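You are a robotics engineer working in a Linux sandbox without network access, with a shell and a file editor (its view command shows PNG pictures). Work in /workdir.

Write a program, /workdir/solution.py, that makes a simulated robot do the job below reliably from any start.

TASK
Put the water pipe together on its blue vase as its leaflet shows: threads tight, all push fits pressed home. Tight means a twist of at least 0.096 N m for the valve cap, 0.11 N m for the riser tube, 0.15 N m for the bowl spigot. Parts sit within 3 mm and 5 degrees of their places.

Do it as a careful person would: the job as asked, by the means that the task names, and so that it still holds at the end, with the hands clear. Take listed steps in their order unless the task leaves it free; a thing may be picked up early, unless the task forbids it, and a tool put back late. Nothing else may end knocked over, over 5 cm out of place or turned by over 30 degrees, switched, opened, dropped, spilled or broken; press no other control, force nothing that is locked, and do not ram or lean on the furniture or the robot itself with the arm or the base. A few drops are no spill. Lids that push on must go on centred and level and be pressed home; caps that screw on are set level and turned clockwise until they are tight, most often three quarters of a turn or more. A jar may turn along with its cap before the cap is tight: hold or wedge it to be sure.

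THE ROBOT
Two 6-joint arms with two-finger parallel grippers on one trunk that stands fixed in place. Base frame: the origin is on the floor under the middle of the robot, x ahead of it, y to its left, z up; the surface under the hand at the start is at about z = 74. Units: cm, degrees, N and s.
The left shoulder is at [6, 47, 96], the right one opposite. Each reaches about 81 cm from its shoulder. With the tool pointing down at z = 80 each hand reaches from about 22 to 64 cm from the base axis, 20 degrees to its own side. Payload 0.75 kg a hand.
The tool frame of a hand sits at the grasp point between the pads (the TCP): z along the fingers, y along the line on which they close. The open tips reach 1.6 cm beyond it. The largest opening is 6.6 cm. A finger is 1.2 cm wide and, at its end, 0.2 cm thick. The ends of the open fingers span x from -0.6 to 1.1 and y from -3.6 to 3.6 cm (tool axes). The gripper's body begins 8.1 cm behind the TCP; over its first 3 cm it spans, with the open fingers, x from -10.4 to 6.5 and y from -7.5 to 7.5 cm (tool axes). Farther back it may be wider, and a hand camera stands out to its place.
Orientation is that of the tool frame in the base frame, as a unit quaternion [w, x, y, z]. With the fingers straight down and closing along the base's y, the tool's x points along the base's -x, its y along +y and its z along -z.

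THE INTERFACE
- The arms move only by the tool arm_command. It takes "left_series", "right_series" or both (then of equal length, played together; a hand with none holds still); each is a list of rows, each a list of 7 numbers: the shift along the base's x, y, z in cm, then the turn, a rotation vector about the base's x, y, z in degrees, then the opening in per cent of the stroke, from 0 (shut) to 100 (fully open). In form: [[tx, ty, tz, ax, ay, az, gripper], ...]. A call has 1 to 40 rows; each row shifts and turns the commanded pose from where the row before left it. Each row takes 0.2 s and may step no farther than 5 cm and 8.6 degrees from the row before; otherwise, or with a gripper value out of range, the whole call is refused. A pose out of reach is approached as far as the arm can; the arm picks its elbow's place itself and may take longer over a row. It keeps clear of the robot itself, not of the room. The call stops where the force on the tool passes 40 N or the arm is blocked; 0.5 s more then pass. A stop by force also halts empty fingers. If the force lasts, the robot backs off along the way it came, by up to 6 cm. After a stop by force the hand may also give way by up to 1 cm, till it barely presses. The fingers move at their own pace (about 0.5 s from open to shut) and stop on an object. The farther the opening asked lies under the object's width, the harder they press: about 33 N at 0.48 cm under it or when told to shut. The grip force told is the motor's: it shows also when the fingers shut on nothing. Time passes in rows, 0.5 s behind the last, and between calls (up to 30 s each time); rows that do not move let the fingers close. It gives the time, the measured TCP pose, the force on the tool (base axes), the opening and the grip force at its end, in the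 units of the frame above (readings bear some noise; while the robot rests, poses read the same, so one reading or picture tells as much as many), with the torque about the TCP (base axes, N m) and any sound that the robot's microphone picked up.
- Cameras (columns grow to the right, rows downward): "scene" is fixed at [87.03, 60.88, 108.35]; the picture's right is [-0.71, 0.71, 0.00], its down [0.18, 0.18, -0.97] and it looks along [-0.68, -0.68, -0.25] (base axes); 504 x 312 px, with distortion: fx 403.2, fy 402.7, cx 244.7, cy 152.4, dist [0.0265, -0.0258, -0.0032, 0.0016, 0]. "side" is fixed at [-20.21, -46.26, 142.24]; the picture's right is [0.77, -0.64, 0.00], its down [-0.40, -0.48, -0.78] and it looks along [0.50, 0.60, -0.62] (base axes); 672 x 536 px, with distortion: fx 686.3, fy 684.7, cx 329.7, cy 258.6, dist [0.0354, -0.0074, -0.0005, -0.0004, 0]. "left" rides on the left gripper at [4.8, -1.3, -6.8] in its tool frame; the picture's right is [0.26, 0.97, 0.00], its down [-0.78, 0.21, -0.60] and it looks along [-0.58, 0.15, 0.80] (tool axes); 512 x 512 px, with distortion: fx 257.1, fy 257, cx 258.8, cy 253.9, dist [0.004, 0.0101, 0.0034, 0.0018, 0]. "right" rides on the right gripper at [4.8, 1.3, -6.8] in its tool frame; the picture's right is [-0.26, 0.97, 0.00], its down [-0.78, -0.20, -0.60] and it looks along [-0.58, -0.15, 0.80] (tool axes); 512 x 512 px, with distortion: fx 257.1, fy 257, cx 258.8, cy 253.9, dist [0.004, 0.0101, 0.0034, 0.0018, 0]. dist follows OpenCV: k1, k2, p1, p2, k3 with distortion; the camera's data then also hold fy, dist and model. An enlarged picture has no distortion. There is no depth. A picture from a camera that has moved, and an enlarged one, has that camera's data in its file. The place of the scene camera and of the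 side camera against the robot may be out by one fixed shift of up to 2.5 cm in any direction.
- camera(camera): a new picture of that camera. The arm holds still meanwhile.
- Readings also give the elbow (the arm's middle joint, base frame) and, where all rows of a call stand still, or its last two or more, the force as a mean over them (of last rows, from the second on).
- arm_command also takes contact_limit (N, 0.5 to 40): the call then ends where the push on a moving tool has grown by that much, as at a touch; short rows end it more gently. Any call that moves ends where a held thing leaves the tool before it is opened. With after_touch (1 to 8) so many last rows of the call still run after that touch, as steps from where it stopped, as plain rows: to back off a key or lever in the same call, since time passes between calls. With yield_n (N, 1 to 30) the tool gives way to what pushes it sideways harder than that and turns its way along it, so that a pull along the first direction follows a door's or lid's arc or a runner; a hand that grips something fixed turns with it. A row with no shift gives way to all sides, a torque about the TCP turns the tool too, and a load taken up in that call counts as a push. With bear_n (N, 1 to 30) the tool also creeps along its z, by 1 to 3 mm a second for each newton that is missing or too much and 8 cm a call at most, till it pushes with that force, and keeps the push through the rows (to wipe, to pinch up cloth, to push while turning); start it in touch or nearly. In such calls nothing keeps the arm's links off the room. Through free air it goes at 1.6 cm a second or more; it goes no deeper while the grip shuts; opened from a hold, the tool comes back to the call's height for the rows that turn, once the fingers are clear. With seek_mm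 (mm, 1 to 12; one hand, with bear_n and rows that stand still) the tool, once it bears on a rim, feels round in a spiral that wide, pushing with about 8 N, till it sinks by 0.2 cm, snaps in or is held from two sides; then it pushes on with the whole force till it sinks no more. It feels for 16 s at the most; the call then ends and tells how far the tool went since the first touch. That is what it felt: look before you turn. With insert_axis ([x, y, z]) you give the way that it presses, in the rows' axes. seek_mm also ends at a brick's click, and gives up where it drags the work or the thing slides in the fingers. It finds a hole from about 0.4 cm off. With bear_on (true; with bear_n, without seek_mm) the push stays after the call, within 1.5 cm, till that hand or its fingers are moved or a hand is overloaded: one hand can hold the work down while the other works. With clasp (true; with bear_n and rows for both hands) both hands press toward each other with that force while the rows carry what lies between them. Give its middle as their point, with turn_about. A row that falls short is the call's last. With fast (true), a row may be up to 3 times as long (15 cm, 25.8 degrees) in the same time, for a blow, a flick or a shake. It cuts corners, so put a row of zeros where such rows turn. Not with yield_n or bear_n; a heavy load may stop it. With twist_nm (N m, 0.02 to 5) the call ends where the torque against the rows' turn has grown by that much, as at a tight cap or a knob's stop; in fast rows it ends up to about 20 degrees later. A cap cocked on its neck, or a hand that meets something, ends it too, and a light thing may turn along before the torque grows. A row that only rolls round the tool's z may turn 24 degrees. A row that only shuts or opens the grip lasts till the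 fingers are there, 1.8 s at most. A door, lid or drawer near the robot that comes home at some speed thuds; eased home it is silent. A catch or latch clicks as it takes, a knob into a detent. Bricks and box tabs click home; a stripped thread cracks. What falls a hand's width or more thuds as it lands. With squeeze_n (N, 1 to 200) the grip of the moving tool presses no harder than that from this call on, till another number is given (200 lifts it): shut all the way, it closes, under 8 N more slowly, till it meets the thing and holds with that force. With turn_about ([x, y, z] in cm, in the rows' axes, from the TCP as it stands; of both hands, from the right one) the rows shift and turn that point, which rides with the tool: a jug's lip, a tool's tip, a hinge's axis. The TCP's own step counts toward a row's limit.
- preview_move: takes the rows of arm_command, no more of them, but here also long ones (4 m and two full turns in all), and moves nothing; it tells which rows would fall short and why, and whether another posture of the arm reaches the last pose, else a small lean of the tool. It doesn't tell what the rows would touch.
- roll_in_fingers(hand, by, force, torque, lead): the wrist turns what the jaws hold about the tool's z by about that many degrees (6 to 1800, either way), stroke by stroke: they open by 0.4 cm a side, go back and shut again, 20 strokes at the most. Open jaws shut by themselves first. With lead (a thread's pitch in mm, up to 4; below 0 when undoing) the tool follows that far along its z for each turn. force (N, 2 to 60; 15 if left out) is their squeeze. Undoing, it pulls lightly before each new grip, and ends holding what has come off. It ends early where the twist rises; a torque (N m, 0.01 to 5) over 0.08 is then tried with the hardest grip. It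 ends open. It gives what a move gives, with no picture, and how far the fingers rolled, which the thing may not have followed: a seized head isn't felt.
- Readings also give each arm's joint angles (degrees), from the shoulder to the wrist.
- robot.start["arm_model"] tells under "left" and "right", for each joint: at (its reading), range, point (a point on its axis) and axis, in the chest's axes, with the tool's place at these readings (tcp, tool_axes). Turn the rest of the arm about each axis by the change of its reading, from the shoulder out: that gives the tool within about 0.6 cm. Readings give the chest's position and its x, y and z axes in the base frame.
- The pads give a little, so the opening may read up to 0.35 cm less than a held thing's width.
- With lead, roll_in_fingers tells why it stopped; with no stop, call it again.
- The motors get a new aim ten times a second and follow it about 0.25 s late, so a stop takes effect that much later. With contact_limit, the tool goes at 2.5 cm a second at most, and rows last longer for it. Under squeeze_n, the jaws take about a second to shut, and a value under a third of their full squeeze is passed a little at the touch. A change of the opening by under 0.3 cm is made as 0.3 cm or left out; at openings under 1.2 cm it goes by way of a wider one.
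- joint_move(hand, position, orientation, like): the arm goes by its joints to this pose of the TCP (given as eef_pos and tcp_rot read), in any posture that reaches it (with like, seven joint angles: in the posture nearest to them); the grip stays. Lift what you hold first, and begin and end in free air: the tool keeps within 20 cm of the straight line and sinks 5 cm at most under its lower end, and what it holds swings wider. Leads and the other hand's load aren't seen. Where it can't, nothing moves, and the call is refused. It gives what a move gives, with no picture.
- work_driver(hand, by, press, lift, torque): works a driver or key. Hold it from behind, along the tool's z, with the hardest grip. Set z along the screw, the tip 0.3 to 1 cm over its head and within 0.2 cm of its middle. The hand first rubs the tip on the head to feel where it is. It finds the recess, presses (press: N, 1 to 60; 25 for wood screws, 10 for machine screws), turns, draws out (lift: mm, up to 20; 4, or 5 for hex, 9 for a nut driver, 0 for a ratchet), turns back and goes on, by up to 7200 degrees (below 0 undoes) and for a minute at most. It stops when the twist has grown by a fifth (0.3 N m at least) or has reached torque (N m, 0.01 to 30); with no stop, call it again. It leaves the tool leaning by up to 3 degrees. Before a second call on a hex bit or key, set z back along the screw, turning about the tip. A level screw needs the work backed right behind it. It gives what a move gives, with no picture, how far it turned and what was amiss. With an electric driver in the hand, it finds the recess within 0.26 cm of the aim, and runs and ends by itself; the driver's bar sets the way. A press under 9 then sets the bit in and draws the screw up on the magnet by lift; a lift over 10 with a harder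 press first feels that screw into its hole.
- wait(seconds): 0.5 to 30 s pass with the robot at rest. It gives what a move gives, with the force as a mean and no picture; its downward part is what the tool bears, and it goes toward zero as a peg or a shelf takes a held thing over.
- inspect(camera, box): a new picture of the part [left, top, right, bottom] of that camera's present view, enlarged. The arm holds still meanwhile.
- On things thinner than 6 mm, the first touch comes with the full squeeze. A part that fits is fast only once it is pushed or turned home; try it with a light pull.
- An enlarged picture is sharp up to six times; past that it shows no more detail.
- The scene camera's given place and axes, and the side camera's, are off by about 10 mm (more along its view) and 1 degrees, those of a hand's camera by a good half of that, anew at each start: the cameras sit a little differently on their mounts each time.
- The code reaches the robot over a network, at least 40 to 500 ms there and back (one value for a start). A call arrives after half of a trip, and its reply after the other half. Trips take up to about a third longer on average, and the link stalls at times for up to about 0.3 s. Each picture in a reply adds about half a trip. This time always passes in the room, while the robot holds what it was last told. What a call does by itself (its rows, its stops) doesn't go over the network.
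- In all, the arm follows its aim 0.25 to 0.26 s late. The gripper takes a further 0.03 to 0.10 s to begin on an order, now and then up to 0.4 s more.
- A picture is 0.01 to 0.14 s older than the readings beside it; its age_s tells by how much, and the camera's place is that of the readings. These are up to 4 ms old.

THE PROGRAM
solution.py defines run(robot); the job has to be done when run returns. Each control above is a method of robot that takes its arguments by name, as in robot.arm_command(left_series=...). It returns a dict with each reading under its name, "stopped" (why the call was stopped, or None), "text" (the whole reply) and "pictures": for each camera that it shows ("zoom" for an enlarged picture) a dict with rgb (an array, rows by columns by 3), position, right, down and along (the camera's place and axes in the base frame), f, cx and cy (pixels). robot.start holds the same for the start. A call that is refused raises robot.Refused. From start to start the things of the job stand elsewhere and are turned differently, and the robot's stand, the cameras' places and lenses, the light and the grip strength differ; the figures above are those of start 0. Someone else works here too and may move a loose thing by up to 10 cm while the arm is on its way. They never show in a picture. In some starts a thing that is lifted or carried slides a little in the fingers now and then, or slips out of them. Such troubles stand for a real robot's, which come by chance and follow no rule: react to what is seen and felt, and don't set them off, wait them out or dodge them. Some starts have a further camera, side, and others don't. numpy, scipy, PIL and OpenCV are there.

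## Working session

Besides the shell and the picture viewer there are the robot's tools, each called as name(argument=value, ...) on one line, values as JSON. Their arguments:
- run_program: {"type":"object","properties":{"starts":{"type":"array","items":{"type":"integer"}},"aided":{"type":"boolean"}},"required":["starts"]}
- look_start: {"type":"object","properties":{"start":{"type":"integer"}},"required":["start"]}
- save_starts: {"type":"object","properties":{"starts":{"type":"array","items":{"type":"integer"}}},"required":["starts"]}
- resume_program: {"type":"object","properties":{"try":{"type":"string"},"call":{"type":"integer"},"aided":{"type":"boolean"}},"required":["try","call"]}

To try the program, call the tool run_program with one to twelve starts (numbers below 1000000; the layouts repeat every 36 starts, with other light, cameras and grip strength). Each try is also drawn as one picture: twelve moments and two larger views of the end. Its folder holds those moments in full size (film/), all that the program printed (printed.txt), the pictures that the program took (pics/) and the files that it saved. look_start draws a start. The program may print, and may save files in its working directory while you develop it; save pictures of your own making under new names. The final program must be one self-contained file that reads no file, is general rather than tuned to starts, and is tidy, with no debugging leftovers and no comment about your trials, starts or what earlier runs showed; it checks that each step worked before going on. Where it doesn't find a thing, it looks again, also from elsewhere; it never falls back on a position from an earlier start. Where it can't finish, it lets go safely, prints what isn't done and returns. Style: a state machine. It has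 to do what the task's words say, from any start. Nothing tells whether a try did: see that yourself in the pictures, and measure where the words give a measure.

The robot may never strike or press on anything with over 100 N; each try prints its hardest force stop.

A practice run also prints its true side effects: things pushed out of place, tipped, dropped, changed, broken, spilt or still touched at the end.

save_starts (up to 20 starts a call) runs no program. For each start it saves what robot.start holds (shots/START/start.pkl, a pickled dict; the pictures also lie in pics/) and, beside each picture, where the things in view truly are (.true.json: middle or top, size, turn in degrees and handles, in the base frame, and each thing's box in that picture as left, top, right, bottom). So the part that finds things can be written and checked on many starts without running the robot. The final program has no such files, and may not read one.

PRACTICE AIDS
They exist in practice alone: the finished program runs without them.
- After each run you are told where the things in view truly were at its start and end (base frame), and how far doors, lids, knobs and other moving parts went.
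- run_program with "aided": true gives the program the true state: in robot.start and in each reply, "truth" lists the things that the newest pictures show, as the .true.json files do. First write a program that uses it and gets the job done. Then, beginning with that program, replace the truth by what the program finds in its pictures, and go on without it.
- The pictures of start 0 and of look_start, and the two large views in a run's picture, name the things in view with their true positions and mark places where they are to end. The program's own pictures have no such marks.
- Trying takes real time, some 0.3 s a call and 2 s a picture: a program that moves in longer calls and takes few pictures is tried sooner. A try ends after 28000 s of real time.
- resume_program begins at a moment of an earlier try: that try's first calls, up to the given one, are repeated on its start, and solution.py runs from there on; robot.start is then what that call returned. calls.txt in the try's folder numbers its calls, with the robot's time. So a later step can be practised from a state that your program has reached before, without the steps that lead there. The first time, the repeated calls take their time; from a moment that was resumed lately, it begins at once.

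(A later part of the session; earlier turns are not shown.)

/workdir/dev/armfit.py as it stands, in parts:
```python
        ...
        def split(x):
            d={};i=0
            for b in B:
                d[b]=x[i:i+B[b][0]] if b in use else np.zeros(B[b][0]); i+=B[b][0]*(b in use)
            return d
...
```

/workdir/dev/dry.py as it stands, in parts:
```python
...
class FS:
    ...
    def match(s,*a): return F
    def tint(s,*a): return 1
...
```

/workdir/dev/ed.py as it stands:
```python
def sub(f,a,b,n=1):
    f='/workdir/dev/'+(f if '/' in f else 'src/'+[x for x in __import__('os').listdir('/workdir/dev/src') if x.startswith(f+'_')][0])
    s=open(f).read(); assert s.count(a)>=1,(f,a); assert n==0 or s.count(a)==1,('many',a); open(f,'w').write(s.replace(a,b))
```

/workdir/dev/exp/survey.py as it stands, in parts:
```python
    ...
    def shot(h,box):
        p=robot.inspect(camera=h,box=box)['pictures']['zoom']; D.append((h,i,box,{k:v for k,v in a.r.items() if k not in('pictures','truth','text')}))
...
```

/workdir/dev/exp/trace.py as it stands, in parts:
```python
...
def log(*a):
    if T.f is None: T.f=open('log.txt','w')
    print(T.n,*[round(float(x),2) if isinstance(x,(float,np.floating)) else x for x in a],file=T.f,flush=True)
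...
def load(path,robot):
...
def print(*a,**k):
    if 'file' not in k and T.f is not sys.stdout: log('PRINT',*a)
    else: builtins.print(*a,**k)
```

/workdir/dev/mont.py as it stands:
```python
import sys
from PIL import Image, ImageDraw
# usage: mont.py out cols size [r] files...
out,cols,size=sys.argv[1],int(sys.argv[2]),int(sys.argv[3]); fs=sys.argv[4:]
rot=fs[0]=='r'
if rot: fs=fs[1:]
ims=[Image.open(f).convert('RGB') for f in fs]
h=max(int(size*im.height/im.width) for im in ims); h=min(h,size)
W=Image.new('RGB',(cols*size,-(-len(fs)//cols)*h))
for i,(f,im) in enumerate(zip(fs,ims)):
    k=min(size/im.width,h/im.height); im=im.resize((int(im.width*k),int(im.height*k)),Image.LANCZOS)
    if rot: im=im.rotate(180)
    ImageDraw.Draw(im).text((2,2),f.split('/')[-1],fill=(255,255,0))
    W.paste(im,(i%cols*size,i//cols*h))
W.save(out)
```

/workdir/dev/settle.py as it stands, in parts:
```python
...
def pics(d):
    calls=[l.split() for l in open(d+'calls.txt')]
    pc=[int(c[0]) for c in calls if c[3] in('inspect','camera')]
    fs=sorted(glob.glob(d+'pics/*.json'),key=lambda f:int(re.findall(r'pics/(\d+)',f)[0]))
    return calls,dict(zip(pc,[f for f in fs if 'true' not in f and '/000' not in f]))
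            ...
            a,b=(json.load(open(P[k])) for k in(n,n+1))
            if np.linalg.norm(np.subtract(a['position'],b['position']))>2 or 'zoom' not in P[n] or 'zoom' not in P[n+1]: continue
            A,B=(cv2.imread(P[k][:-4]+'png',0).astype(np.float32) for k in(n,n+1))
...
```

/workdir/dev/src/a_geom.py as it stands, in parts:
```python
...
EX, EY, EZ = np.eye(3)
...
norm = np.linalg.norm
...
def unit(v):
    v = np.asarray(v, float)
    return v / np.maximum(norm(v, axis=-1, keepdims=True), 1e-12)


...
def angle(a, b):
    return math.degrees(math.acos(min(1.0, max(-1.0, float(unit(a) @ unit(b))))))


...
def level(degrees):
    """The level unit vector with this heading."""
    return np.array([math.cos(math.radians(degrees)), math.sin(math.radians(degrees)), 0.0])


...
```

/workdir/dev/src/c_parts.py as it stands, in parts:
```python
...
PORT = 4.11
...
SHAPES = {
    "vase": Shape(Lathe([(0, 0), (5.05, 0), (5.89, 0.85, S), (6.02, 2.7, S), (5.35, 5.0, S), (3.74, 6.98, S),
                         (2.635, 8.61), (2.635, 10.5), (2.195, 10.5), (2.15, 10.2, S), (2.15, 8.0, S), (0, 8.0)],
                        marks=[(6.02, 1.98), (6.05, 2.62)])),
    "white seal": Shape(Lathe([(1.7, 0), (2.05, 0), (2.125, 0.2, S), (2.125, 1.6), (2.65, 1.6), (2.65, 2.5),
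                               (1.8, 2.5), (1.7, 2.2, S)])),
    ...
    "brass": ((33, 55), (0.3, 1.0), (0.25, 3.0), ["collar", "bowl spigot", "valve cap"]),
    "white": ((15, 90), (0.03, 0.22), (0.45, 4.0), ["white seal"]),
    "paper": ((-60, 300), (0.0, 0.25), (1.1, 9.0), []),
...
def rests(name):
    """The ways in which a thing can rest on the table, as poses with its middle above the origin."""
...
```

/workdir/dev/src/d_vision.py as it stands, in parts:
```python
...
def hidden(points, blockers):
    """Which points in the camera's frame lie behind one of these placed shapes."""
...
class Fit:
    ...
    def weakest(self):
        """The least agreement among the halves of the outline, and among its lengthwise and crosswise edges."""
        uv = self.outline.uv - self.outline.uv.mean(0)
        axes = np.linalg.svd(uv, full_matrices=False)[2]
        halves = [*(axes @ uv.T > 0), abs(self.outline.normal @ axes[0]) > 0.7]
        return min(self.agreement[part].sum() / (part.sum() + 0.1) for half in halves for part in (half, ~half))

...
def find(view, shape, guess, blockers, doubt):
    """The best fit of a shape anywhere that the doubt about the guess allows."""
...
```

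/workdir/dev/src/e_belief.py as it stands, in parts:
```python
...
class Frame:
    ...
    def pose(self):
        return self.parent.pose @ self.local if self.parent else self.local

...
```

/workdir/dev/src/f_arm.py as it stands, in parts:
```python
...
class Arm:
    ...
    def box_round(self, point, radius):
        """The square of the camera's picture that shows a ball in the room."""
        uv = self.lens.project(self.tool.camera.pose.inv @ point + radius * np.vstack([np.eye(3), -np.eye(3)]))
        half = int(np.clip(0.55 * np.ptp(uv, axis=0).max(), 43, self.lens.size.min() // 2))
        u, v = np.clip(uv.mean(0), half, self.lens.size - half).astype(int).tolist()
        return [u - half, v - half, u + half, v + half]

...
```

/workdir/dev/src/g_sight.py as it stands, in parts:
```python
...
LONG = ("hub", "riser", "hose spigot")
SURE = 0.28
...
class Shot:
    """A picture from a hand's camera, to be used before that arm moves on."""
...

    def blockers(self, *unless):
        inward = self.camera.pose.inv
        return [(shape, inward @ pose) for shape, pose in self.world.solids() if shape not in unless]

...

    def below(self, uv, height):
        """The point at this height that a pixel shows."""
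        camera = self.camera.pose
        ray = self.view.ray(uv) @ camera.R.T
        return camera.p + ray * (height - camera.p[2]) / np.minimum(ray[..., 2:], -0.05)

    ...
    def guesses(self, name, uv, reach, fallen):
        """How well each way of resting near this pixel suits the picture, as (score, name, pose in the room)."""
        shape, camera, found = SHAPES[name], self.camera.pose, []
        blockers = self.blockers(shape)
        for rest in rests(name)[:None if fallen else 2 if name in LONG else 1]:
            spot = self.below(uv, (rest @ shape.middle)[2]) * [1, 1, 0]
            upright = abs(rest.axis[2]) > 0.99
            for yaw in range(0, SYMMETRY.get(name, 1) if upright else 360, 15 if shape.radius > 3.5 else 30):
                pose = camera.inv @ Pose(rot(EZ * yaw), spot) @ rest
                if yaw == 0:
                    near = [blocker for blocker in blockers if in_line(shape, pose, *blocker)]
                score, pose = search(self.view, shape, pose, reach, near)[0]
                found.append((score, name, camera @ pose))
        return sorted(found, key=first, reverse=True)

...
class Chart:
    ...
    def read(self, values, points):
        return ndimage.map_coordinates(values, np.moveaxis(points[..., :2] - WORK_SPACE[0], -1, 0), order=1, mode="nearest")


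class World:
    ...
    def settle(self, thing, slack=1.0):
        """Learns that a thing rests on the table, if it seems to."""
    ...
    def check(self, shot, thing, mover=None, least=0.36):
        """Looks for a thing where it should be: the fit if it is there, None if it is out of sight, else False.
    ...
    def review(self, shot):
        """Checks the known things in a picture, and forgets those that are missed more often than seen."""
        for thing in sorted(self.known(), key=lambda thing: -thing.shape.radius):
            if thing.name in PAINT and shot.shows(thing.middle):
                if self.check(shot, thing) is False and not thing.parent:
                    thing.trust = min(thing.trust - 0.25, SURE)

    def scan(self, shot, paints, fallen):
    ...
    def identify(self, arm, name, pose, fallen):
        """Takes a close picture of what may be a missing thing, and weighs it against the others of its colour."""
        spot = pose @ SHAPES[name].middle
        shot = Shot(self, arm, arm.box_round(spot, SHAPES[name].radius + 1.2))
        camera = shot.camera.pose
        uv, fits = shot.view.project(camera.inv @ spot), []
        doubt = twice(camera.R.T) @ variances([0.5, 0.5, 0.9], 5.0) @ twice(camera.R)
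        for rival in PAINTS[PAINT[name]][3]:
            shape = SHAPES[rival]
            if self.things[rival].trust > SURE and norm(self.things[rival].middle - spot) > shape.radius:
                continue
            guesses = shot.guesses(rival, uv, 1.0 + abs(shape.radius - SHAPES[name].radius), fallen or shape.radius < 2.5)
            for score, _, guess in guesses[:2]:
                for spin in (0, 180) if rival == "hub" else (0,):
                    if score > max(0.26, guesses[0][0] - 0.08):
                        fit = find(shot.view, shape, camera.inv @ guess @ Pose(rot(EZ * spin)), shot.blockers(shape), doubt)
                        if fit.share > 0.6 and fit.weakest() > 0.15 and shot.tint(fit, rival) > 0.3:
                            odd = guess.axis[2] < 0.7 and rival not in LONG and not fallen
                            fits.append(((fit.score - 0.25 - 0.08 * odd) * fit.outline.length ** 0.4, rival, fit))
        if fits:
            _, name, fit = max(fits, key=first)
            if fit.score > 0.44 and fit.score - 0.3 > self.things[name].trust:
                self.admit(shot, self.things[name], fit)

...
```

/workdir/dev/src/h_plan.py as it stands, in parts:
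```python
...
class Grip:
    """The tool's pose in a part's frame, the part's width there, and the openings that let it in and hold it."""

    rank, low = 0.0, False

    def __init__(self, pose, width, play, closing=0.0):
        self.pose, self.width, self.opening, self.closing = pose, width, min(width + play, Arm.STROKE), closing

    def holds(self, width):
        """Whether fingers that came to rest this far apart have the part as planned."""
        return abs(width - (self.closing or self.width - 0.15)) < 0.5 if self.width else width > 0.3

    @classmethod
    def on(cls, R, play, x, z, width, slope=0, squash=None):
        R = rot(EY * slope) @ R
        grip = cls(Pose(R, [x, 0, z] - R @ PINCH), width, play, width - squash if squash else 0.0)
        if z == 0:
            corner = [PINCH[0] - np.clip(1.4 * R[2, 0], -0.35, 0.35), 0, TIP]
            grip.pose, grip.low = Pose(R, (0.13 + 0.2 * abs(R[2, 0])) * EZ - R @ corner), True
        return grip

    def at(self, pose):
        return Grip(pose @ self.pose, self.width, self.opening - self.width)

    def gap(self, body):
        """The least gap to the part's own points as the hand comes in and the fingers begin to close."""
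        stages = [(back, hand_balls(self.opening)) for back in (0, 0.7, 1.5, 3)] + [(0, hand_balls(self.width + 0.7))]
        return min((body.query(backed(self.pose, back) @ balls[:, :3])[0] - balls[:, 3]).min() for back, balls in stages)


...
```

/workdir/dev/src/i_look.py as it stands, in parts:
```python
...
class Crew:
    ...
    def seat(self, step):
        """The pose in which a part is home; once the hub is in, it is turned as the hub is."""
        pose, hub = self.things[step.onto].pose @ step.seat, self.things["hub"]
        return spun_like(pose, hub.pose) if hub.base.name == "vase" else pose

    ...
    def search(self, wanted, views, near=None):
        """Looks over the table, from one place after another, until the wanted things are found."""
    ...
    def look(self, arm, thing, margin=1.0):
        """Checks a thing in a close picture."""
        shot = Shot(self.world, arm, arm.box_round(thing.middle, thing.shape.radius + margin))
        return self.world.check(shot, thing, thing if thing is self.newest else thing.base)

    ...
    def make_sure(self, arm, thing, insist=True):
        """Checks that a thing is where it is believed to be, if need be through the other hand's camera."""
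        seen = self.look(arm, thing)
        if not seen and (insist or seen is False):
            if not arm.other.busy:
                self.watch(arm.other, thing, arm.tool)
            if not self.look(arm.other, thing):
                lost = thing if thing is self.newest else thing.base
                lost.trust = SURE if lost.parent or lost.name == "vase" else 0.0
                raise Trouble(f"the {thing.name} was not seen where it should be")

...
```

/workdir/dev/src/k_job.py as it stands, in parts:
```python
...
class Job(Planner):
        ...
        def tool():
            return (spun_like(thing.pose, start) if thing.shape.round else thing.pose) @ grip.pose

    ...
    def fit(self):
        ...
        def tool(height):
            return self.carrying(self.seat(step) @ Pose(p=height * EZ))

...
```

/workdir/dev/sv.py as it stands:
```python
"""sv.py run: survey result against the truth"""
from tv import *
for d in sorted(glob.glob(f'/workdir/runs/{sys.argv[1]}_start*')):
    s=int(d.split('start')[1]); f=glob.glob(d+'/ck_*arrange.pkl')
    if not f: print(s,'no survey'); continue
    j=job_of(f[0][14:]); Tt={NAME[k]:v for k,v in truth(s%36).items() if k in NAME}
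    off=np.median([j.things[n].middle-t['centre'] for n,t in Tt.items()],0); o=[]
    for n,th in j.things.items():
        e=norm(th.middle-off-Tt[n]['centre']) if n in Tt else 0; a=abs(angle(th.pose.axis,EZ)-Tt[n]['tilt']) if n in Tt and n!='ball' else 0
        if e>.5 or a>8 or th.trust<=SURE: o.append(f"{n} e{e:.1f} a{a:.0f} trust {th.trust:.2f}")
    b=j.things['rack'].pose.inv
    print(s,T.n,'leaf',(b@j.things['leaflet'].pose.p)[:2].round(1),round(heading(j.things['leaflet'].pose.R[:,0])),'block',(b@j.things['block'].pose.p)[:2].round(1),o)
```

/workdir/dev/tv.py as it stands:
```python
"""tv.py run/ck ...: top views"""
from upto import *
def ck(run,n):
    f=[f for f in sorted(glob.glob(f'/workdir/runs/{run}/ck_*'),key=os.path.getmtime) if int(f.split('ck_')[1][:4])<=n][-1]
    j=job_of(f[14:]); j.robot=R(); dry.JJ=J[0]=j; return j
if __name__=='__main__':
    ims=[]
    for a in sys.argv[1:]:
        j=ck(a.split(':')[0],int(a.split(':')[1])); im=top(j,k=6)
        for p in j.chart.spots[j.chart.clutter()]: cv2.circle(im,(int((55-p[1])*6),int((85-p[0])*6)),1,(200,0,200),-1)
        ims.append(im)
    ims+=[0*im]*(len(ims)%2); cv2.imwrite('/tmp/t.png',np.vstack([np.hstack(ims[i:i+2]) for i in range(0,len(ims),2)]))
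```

```bash
cd /workdir/dev; grep -h "FOUND . block" ../runs/03[567]*/log.txt | awk '{printf "%s/%s ", $5,$7}'; echo; grep "FOUND . \(block\|white\|ball\)" ../runs/037_start20/log.txt | cut -c1-120; cat settle.py | head -20; python3 - <<'E'
from tv import *
from settle import pics
P=pics('/workdir/runs/037_start20'); print(len(P), list(P.items())[:2])
def crops(P,pt,r,lo,hi,n=12,size=220):
    out=[]
    for c,f in P.items():
        if lo<=c<=hi:
            p=json.load(open(f[:-4]+'.json')); A=np.array([p['right'],p['down'],p['along']]); x=A@(np.array(pt)-p['position'])
            if x[2]<3: continue
            uv=p['f']*x[:2]/x[2]+[p['cx'],p['cy']]; k=size/(2*r*p['f']/x[2]); im=cv2.imread(f)
            if (uv>20).all() and (uv<np.array(im.shape[1::-1])-20).all():
                im=cv2.warpAffine(im,np.array([[k,0,size/2-k*uv[0]],[0,k,size/2-k*uv[1]]]),(size,size))[::-1,::-1].copy(); cv2.putText(im,str(c),(3,14),0,.5,(0,255,255),1); out.append(im)
    return out[::max(1,len(out)//n)][:n]
a=crops(P,[55.8,23.7,75.2],7,0,300); b=crops(P,[43.5,10.5,76.8],4,0,195,6)
cv2.imwrite('/tmp/t.png',np.vstack([np.hstack(a[:6]),np.hstack(a[6:]),np.hstack(b)]))
E
```

```text
0.72/0.65 0.46/0.27 0.46/0.27 0.74/0.63 0.74/0.65 0.74/0.73 0.76/0.69 0.79/0.72 0.78/0.7 0.76/0.7 0.46/0.27 0.73/0.64 0.72/0.65 0.8/0.72 0.76/0.69 0.79/0.72 0.77/0.68 0.7/0.6 0.7/0.61 0.7/0.6 0.45/0.2 0.77/0.73 0.74/0.46 0.78/0.69 0.77/0.65 
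61   FOUND l block 0.45 weak 0.2 [34.19 31.46 73.87] t4.7
216   FOUND l ball 0.89 weak 0.89 [43.4  10.57 76.38] t0.0 TRUE [43.5, 10.5, 76.8] t0 y-90
230   FOUND l block 0.77 weak 0.73 [29.99 -3.95 75.09] t0.8
550   FOUND r white seal 0.88 weak 0.82 [55.28 24.4  75.29] t0.3 TRUE [55.8, 23.7, 75.2] t0 y9
655   FOUND r white seal 0.86 weak 0.85 [62.08 -4.03 75.35] t0.2 TRUE [62.1, -4.8, 75.2] t0 y-6
import json,glob,re,sys,numpy as np,cv2,pickle
np.set_printoptions(precision=2,suppress=True,linewidth=200)
def pics(d):
    calls=[l.split() for l in open(d+'calls.txt')]
    pc=[int(c[0]) for c in calls if c[3] in('inspect','camera')]
    fs=sorted(glob.glob(d+'pics/*.json'),key=lambda f:int(re.findall(r'pics/(\d+)',f)[0]))
    return calls,dict(zip(pc,[f for f in fs if 'true' not in f and '/000' not in f]))
if __name__=='__main__':
  for run in sys.argv[1:]:
    d=f'../runs/{run}/'; calls,P=pics(d); out=[]
    for n in P:
        if n+1 in P and n-1 not in P and n>3:
            a,b=(json.load(open(P[k])) for k in(n,n+1))
            if np.linalg.norm(np.subtract(a['position'],b['position']))>2 or 'zoom' not in P[n] or 'zoom' not in P[n+1]: continue
            A,B=(cv2.imread(P[k][:-4]+'png',0).astype(np.float32) for k in(n,n+1))
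            if a['f']>b['f']: continue
            s=a['f']/b['f']; M=np.array([[s,0,a['cx']-s*b['cx']],[0,s,a['cy']-s*b['cy']]])
            W=cv2.warpAffine(A,M,B.shape[::-1],flags=cv2.WARP_INVERSE_MAP|cv2.INTER_CUBIC)
            if (W==0).mean()>.3: continue
            (dx,dy),q=cv2.phaseCorrelate(W,B,cv2.createHanningWindow(B.shape[::-1],cv2.CV_32F))Traceback (most recent call last):
  File "<stdin>", line 3, in <module>
  File "/workdir/dev/settle.py", line 4, in pics
    calls=[l.split() for l in open(d+'calls.txt')]
                              ~~~~^^^^^^^^^^^^^^^
FileNotFoundError: [Errno 2] No such file or directory: '/workdir/runs/037_start20calls.txt'
```

View /tmp/t.png

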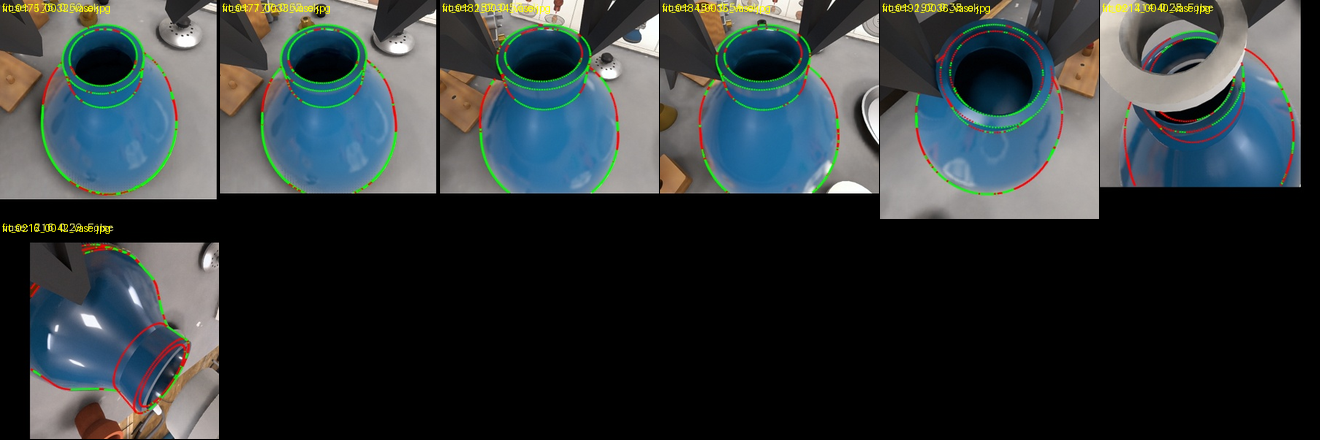

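```bash
cd /workdir/dev; cat >> tv.py <<'E'
def pics(run):
    import settle; return {c:f[:-4]+'png' for c,f in settle.pics(f'/workdir/runs/{run}/')[1].items()}
def crops(run,pt,r,lo,hi,n=6,size=220):
    out=[]
    for c,f in pics(run).items():
        if lo<=c<=hi:
            p=json.load(open(f[:-4]+'.json')); A=np.array([p['right'],p['down'],p['along']]); x=A@(np.array(pt)-p['position'])
            if x[2]<3: continue
            uv=p['f']*x[:2]/x[2]+[p['cx'],p['cy']]; k=size/(2*r*p['f']/x[2]); im=cv2.imread(f)
            if (uv>20).all() and (uv<np.array(im.shape[1::-1])-20).all():
                im=cv2.warpAffine(im,np.array([[k,0,size/2-k*uv[0]],[0,k,size/2-k*uv[1]]]),(size,size))[::-1,::-1].copy(); cv2.putText(im,str(c),(3,14),0,.5,(0,255,255),1); out.append(im)
    print(len(out),'views'); out=out[::max(1,len(out)//n)][:n]
    return np.hstack(out+[np.zeros((size,size,3),np.uint8)]*(n-len(out)))
E
python3 - <<'E'
from tv import *
cv2.imwrite('/tmp/t.png',np.vstack([crops('037_start20',[55.8,23.7,75.2],7,0,500),crops('037_start20',[43.5,10.5,76.8],5,0,195),crops('037_start27',[48.5,10.5,76.8],5,0,195)]))
E
```

```text
46 views
25 views
51 views
```

View /tmp/t.png

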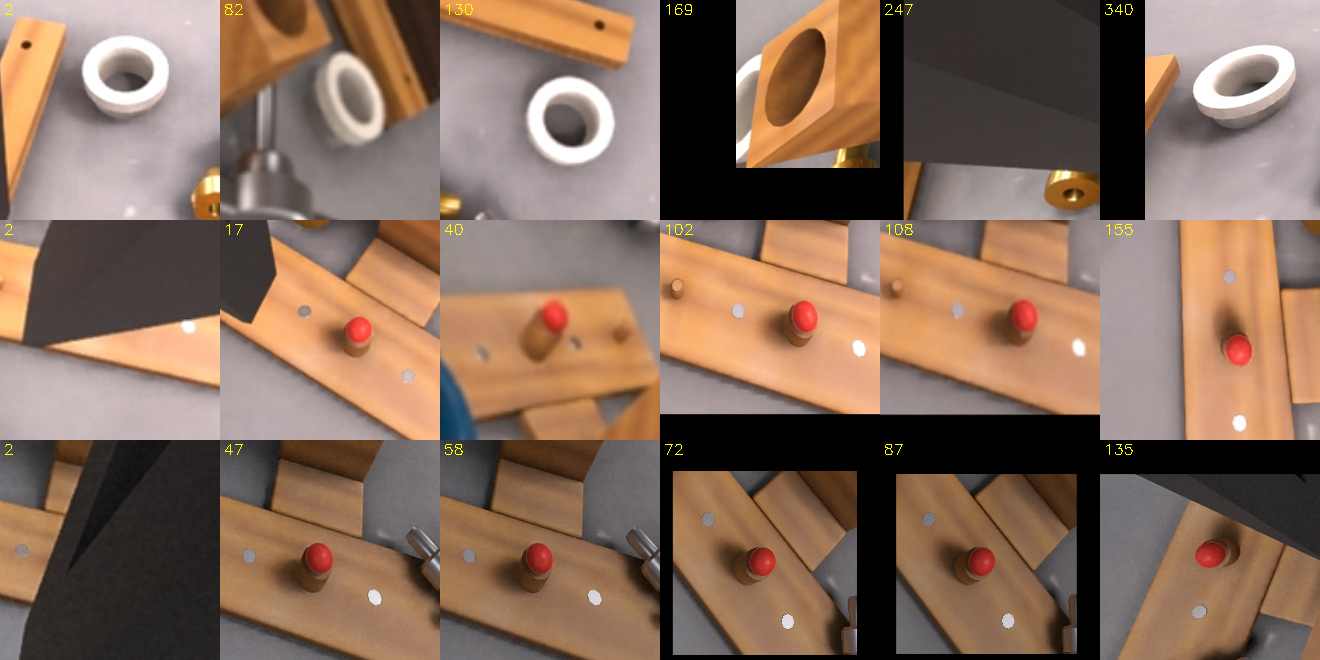

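```bash
cd /workdir/dev; python3 - <<'E'
import glob,re,collections,numpy as np
D=collections.defaultdict(list); F=[]
for f in glob.glob('../runs/03[567]*/log.txt'):
    for l in open(f):
        m=re.match(r'(\d+) +FOUND . ([a-z ]+) ([\d.]+) weak ([\d.]+) \[([^]]*)\] t([\d.]+)(?: TRUE \[([^]]*)\] t(\d+))?',l)
        if m and m[2] not in('rack','block'):
            ok=bool(m[7]) and np.linalg.norm(np.array(m[5].split(),float)-np.array(m[7].split(','),float))<3.5
            k='T' if ok and (abs(float(m[6])-float(m[8]))<25 or m[2]=='ball') else 'pose' if ok else 'F'
            D[m[2],k].append(f"{float(m[3])*100:.0f}/{float(m[4])*100:.0f}")
            if k!='T': F+=glob.glob(f[:-7]+f"fit_{int(m[1]):04d}_*found*")[:1]
for (n,k),v in sorted(D.items()): print(n,k,len(v),*(sorted(v)[:12] if k=='T' else sorted(v)[::-1][:14]))
print([l.split()[6] for f in glob.glob('../runs/037*/log.txt') for l in open(f) if re.search('check . hose spigot .* t(8|9)\d\.\d TRUE',l)])
open('/tmp/f.txt','w').write(' '.join(F[::max(1,len(F)//18)][:18]))
E
python3 mont.py /tmp/t.png 6 220 $(cat /tmp/f.txt) $(ls ../runs/037_start14/*found_hose* | head -6)
```

```text
ball T 21 83/78 84/80 84/81 84/82 84/82 86/85 86/87 87/84 87/86 87/87 87/87 87/88
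bead T 22 71/64 73/63 73/65 74/66 74/70 75/67 75/67 76/71 76/74 77/71 77/72 77/75
black seal F 2 54/17 46/15
black seal T 22 76/69 77/71 77/72 78/65 78/72 78/75 79/74 79/74 79/77 79/79 80/79 80/80
bowl spigot F 1 73/70
bowl spigot T 25 63/60 65/62 66/63 66/64 67/66 68/57 68/60 68/60 69/64 70/63 70/69 71/66
collar F 1 63/33
collar T 24 66/62 68/63 68/64 69/64 69/66 71/65 71/65 71/72 72/66 74/66 74/68 74/70
dish T 22 54/31 70/65 76/76 79/77 81/73 82/75 82/77 82/78 83/79 83/79 83/81 84/79
head T 22 76/67 77/67 77/68 77/69 77/69 77/73 78/65 78/69 78/70 78/71 78/71 79/69
hose spigot F 2 49/38 48/37
hose spigot T 64 44/32 44/36 44/37 45/37 45/37 45/37 45/39 45/41 46/37 47/39 47/42 48/37
hub T 27 45/40 46/39 47/46 50/43 50/47 50/48 51/42 51/42 51/43 53/46 53/47 53/50
lid T 23 63/57 68/60 71/67 71/68 73/70 75/69 75/71 75/71 75/71 76/71 77/70 77/71
orange seal T 22 77/73 77/76 77/76 78/75 79/72 79/73 79/76 79/76 79/76 80/75 80/75 80/77
riser F 3 56/17 50/42 46/29
riser T 26 44/32 46/34 47/22 48/29 48/34 50/32 50/37 51/47 52/48 54/50 56/51 56/51
valve cap T 27 60/54 67/64 68/64 70/63 70/65 71/64 72/66 72/68 73/63 73/69 73/69 73/69
valve cap pose 1 79/74
vase T 24 46/36 59/57 60/53 62/50 62/52 62/52 62/57 63/52 63/56 63/57 64/42 64/54
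white seal T 23 78/77 78/78 81/77 81/78 82/74 82/75 83/75 83/76 83/76 83/81 85/81 85/82
['0.33', '0.32', '0.31', '0.29', '0.3', '0.29', '0.27', '0.31', '0.53', '0.55', '0.35', '0.35', '0.57', '0.57', '0.27', '0.29', '0.27', '0.32', '0.32', '0.35', '0.54', '0.56', '0.33', '0.34', '0.35', '0.36', '0.35', '0.36', '0.32', '0.36', '0.33', '0.35', '0.34', '0.59', '0.6', '0.33', '0.34']<stdin>:12: SyntaxWarning: invalid escape sequence '\d'
```

View /tmp/t.png

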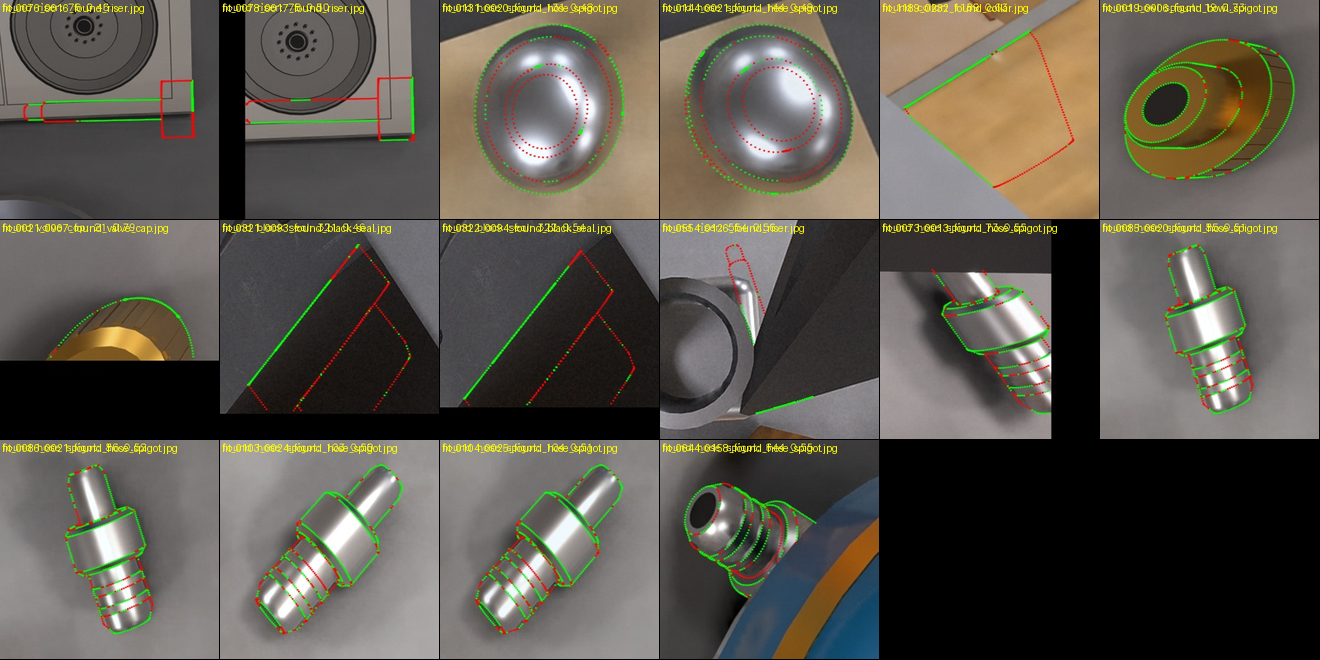

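```bash
cd /workdir/dev; python3 - <<'E'
from ed import sub
sub('c','"white": ((15, 90), (0.03, 0.22), (0.45, 4.0)','"white": ((-60, 300), (0.0, 0.22), (0.45, 4.0)')
sub('g','''                if self.check(shot, thing) is False and not thing.parent:
                    thing.trust = min(thing.trust - 0.25, SURE)
''','''                seen = thing.trust > SURE and self.check(shot, thing)
                if seen is False and not thing.parent and self.check(Shot.of(self, shot.arm, thing), thing) is False:
                    thing.trust = min(thing.trust - 0.25, SURE)
''')
sub('g','''    def blockers(self, *unless):''','''    @classmethod
    def of(cls, world, arm, thing, margin=1.0):
        return cls(world, arm, arm.box_round(thing.middle, thing.shape.radius + margin))

    def blockers(self, *unless):''')
sub('i','''        shot = Shot(self.world, arm, arm.box_round(thing.middle, thing.shape.radius + margin))
        return self.world.check(shot, thing, thing''','''        return self.world.check(Shot.of(self.world, arm, thing, margin), thing, thing''')
sub('g','''        blockers = self.blockers(shape)
        for rest in rests(name)[:None if fallen else 2 if name in LONG else 1]:
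            spot = self.below(uv, (rest @ shape.middle)[2]) * [1, 1, 0]
''','''        blockers = self.blockers(shape)
        props = [blocker for blocker in blockers if blocker[0] in (SHAPES["rack"], SHAPES["block"])]
        for rest in rests(name)[:None if fallen else 2 if name in LONG else 1]:
            middles = np.array([self.below(uv, (rest @ shape.middle)[2] + rise) for rise in (0, 0.7, 2.3)])
            spot = middles[hidden(camera.inv @ (middles - 0.4 * EZ), props).argmin()] - rest @ shape.middle
''')
sub('g','''                        if fit.share > 0.6 and fit.weakest() > 0.15 and shot.tint(fit, rival) > 0.3:''','''                        if shot.convinces(fit, rival):''')
sub('g','''    def below(self, uv, height):''','''    def convinces(self, fit, name):
        """Whether a fit is whole enough to stand for a new find; seen end-on, a long part is like any knob."""
        if fit.share < 0.6 or name in LONG and abs(fit.pose.axis @ unit(fit.pose.p)) > 0.93 and fit.score < 0.55:
            return False
        return fit.weakest() > (0.25 if name in LONG else 0.38) and self.tint(fit, name) > 0.3

    def below(self, uv, height):''')
E
W=150 ./rg 037_start17 368 412 | grep -v "sheet\|STATE \(choose\|recover\|carry\)\|pipe"; python3 mont.py /tmp/t.png 6 220 $(ls ../runs/037_start17/fit_0{38,39,40,41}*cap.jpg | head -18)
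```

```text
368 r 4 [59.87 -0.95 75.8] F [-9.2 -6.2 3.4] w 4.06 0.0 miss [-0.4 0.3 -0.6]
369 r 1 [59.9 -0.96 75.8] F [-7.3 -5.7 2.6] w 2.49 32.0 
370 r 9 [59.87 -0.99 80.19] F [9.3 6.6 -4.9] w 2.49 33.1 miss [-0.7 0.1 -1.1]
371 r valve cap ok 0.73 0.96 0 [60.69 0.31 79.29] t0.4 loc [1.22 -0.01 2.08] TRUE [61.2 -1.4 79.4] t0
371 ERRAND right valve cap 4.7 fit [-0.03 1.27] tilts 47.99 47.44
371 STATE fit valve cap 791s cpu 144 270M
372 l 27 [28.27 42.57 111.3] F [4.4 -2.3 1.8] w 2.41 0.0 
373 r 31 [32.88 15.78 92.51] F [1.1 1.7 1.2] w 2.49 33.0 
374 r valve cap ok 0.63 0.97 0 [32.74 17.11 92.1] t0.5 loc [1.22 -0.02 2.09] TRUE [33.7 16.1 92.2] t1
375 l 24 [37.74 22.83 91.96] F [-0.9 1.5 2.] w 6.55 0.1 
376 l valve cap ok 0.72 0.87 3 [32.63 17.21 92.07] t0.8 loc [1.24 -0.02 2.05] TRUE [33.6 16.1 92.1] t1
377 l valve cap ok 0.73 0.89 2 [32.62 17.2 92.06] t0.9 loc [1.25 -0.02 2.05] TRUE [33.6 16.1 92.0] t1
378 r 5 [32.94 15.99 91.36] F [1.8 1. 1.4] w 2.49 33.4 miss [2.3 0.1 3.]
379 r 6 [32.7 16.02 91.05] F [5.8 8.8 -1.1] w 2.49 33.1 miss [-0. 0.3 -0.3]
380 l 19 [37.81 23.08 88.22] F [-4.1 0.1 1.9] w 6.55 0.0 
381 l valve cap ok 0.68 0.88 2 [32.51 17.48 90.81] t0.6 loc [1.24 -0.03 2.06] TRUE [33.5 16.3 90.8] t0
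382 l valve cap ok 0.74 0.89 1 [32.5 17.47 90.8] t0.7 loc [1.25 -0.02 2.05] TRUE [33.5 16.3 90.8] t0
383 r 6 [32.49 15.92 90.25] F [-2.4 -7. 0.5] w 2.49 32.8 miss [-1.7 -0.5 -3.1]
384 r 5 [32.6 16.12 90.85] F [-5.9 -9.1 -1.6] w 2.49 32.7 miss [-0.8 1.5 3.2]
385 r 5 [32.62 16.05 90.64] F [2. 5.5 0.2] w 2.49 32.4 miss [-0.7 0.7 0.9]
386 r valve cap ok 0.64 0.96 0 [32.55 17.4 90.27] t0.3 loc [1.24 -0.02 2.06] TRUE [33.5 16.4 90.3] t0
387 l valve cap ok 0.69 0.9 5 [32.51 17.42 90.29] t0.5 loc [1.23 -0.01 2.06] TRUE [33.5 16.4 90.3] t0
388 r 4 [32.75 15.98 90.32] F [-1.2 -1.2 0.8] w 2.49 32.8 miss [0.1 0.3 -0.3]
389 r 4 [32.81 16.01 90.11] F [-5.3 -9. 4.7] w 2.49 33.6 miss [0.9 0.8 6.7]
390 l valve cap ok 0.72 0.88 2 [32.69 17.44 89.81] t0.4 loc [1.3 -0.04 2.03] TRUE [33.7 16.4 89.8] t0
390 PRINT In 'fit': the valve cap did not go in.
391 r 7 [32.8 15.84 91.6] F [0. -1.3 -4.3] w 2.49 33.1 miss [-0.7 -1.4 -8.6]
391 ERRAND right valve cap 6.11 fit [0.04 1.3] tilts 46.77 48.68
391 STATE fit valve cap 846s cpu 154 270M
392 r 28 [32.54 16.47 93.05] F [-0.9 -10.6 0.] w 2.49 32.6 
393 r valve cap ok 0.64 0.96 0 [32.78 17.21 91.48] t1.1 loc [1.21 -0.01 2.1] TRUE [33.9 16.1 91.5] t0
394 l 17 [37.81 23.36 90.03] F [5.1 -0.3 -3.7] w 6.55 0.1 
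395 l valve cap ok 0.67 0.78 2 [32.8 17.27 91.56] t0.7 loc [1.23 -0. 2.07] TRUE [33.8 16.2 91.5] t1
396 l valve cap ok 0.73 0.78 2 [32.78 17.27 91.54] t0.5 loc [1.24 0. 2.06] TRUE [33.8 16.2 91.5] t1
397 r 5 [32.39 16.61 92.28] F [-0.8 -1.7 1.5] w 2.49 33.1 miss [1.6 -0.7 0.]
398 r 5 [32.21 16.75 92.3] F [-1.7 -9. 1.6] w 2.49 32.5 miss [-0.3 0.6 0.1]
399 l 17 [37.63 23.17 88.16] F [-3.9 -1. 2.1] w 6.55 0.0 
400 l valve cap ok 0.61 0.79 0 [32.45 17.53 90.79] t0.4 loc [1.24 0. 2.06] TRUE [33.5 16.4 90.8] t1
401 l valve cap ok 0.7 0.78 2 [32.44 17.53 90.77] t0.4 loc [1.25 0. 2.05] TRUE [33.5 16.5 90.8] t1
402 r 5 [32.08 16.7 91.68] F [-1.2 -6.1 1.1] w 2.49 33.4 miss [-1.7 -0.1 -1.3]
403 r 5 [32.34 16.7 91.83] F [-3.5 -11.2 -0.4] w 2.49 32.6 miss [0.8 0. 0.1]
404 r valve cap ok 0.6 0.96 0 [32.57 17.39 90.27] t0.5 loc [1.23 -0. 2.06] TRUE [33.7 16.3 90.3] t0
405 l valve cap ok 0.66 0.81 5 [32.62 17.39 90.3] t0.4 loc [1.21 -0.01 2.08] TRUE [33.7 16.3 90.4] t0
406 r 5 [32.44 16.72 91.78] F [-1.6 -7.6 0.6] w 2.49 33.3 miss [2.6 0.1 2.5]
407 r 5 [31.95 16.8 91.46] F [2.5 6.9 1.2] w 2.49 33.0 miss [-2.3 0.9 -0.8]
408 r 6 [31.99 16.72 91.33] F [1.8 11.8 -2.3] w 2.49 32.5 miss [-1.8 0.1 -2.]
409 r 5 [32.13 16.7 91.63] F [-1.1 -1.4 -3.6] w 2.49 33.0 miss [-0.5 -0.1 0.8]
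410 r 9 [32.28 16.87 91.24] F [-2.9 -4.9 4.] w 2.49 33.1 miss [0.9 1.8 6.2]
411 l valve cap ok 0.69 0.78 1 [32.57 17.61 89.74] t0.4 loc [1.28 -0. 2.07] TRUE [33.6 16.5 89.8] t1
411 PRINT In 'fit': the valve cap did not go in.
412 r 8 [32.37 16.5 93.3] F [0.5 1.4 -4.] w 2.49 33.2 miss [0.6 -2.6 -5.7]
412 ERRAND right valve cap 8.92 fit [0. 1.31] tilts 47.95 47.84
412 STATE fit valve cap 896s cpu 163 270M
```

View /tmp/t.png

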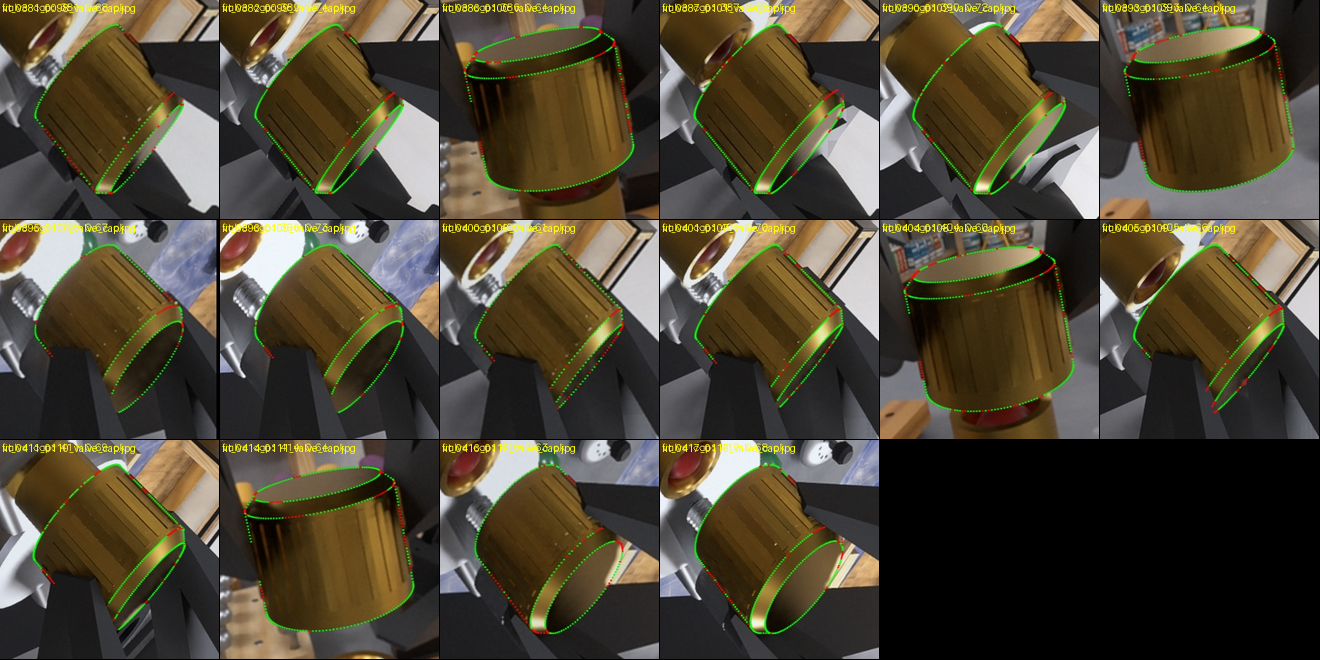

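```bash
cd /workdir/dev; python3 - <<'E'
from tv import *
for s in (17,10,20,14):
    L=open(f'../runs/037_start{s}/log.txt').read().split('\n')
    for i,l in enumerate(L):
        if 'did not go in' in l or 'STATE fasten valve cap' in l:
            n=int(l.split()[0]); j=ck(f'037_start{s}',n); st=j.todo[0]; th=j.newest
            tr=[x for x in L[:i] if 'check' in x and st.name in x][-1]; pp=[x for x in L[:i] if ' pipe ' in x][-1]
            a=np.array(re.search(r'TRUE \[([^]]*)',tr)[1].split(','),float); m=re.search(r'\[([-\d., ]*,[-\d., ]*)\] ([-\d.]+) t(\d+)',pp); h=np.array(m[1].split(','),float)-PORT*level(float(m[2]))*(st.name=='valve cap')
            mv=[x for x in L[:i] if 'miss' in x][-1]
            print(s,n,st.name,'FAIL' if 'not go' in l else 'ok','believed',(10*(th.pose.p-j.seat(st).p)).round(1),'true',(10*(a-h))[:2].round(1),'hubtilt',m[3],'tool tilt',round(angle(j.errand.arm.tool.pose.axis,-EZ)),mv[mv.find('miss'):] if 'not go' in l else '')
E
```

```text
17 390 valve cap FAIL believed [ 1.4  0.1 11.8] true [ 1.3 -0.6] hubtilt 0 tool tilt 48 miss [0.9 0.8 6.7]
17 411 valve cap FAIL believed [ 0.1  1.6 11.1] true [0.3 0.4] hubtilt 0 tool tilt 48 miss [0.9 1.8 6.2]
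17 432 valve cap FAIL believed [ 2.3 -0.3 11.8] true [ 2.3 -1.6] hubtilt 0 tool tilt 48 miss [1.6 0.1 6.6]
17 452 valve cap FAIL believed [ 1.6  0.2 11.9] true [ 1.3 -1.6] hubtilt 0 tool tilt 48 miss [1.4 0.2 6.7]
17 490 valve cap FAIL believed [-0.2 -1.5 10.9] true [-0.3 -2.3] hubtilt 0 tool tilt 11 miss [ 0.3 -1.5  5.4]
17 511 valve cap ok believed [0.1 0.  2.4] true [ 0.7 -0.3] hubtilt 0 tool tilt 10 
17 1360 bowl spigot FAIL believed [ 1.6 -0.6  8.3] true [ 2. -1.] hubtilt 0 tool tilt 49 miss [ 1.5 -0.   5.8]
10 482 valve cap FAIL believed [ 1.7  0.  11.3] true [1.8 0.8] hubtilt 0 tool tilt 37 miss [ 1.3 -0.3  5.7]
10 510 valve cap ok believed [ 0.  -0.   2.6] true [-0.2 -0.2] hubtilt 0 tool tilt 36 
20 942 valve cap FAIL believed [-0.6 -1.8 11.1] true [-1.3 -0.7] hubtilt 0 tool tilt 48 miss [-0.3 -1.1  6.1]
20 964 valve cap FAIL believed [-0.2  1.8 11.1] true [0.1 1.9] hubtilt 0 tool tilt 49 miss [0.5 1.4 5.6]
20 986 valve cap ok believed [-0.1  0.1  2.5] true [-0.9 -0.1] hubtilt 0 tool tilt 48 
14 478 valve cap FAIL believed [ 1.4 -2.9 11. ] true [11.  -7.9] hubtilt 12 tool tilt 38 miss [-0.1 -2.5  5.1]
14 498 valve cap FAIL believed [ 1.7 -2.9 10.9] true [11.  -6.9] hubtilt 12 tool tilt 41 miss [ 0.2 -2.2  5.8]
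14 518 valve cap ok believed [ 0.5 -0.3  2.5] true [10.  -4.9] hubtilt 12 tool tilt 46 
```

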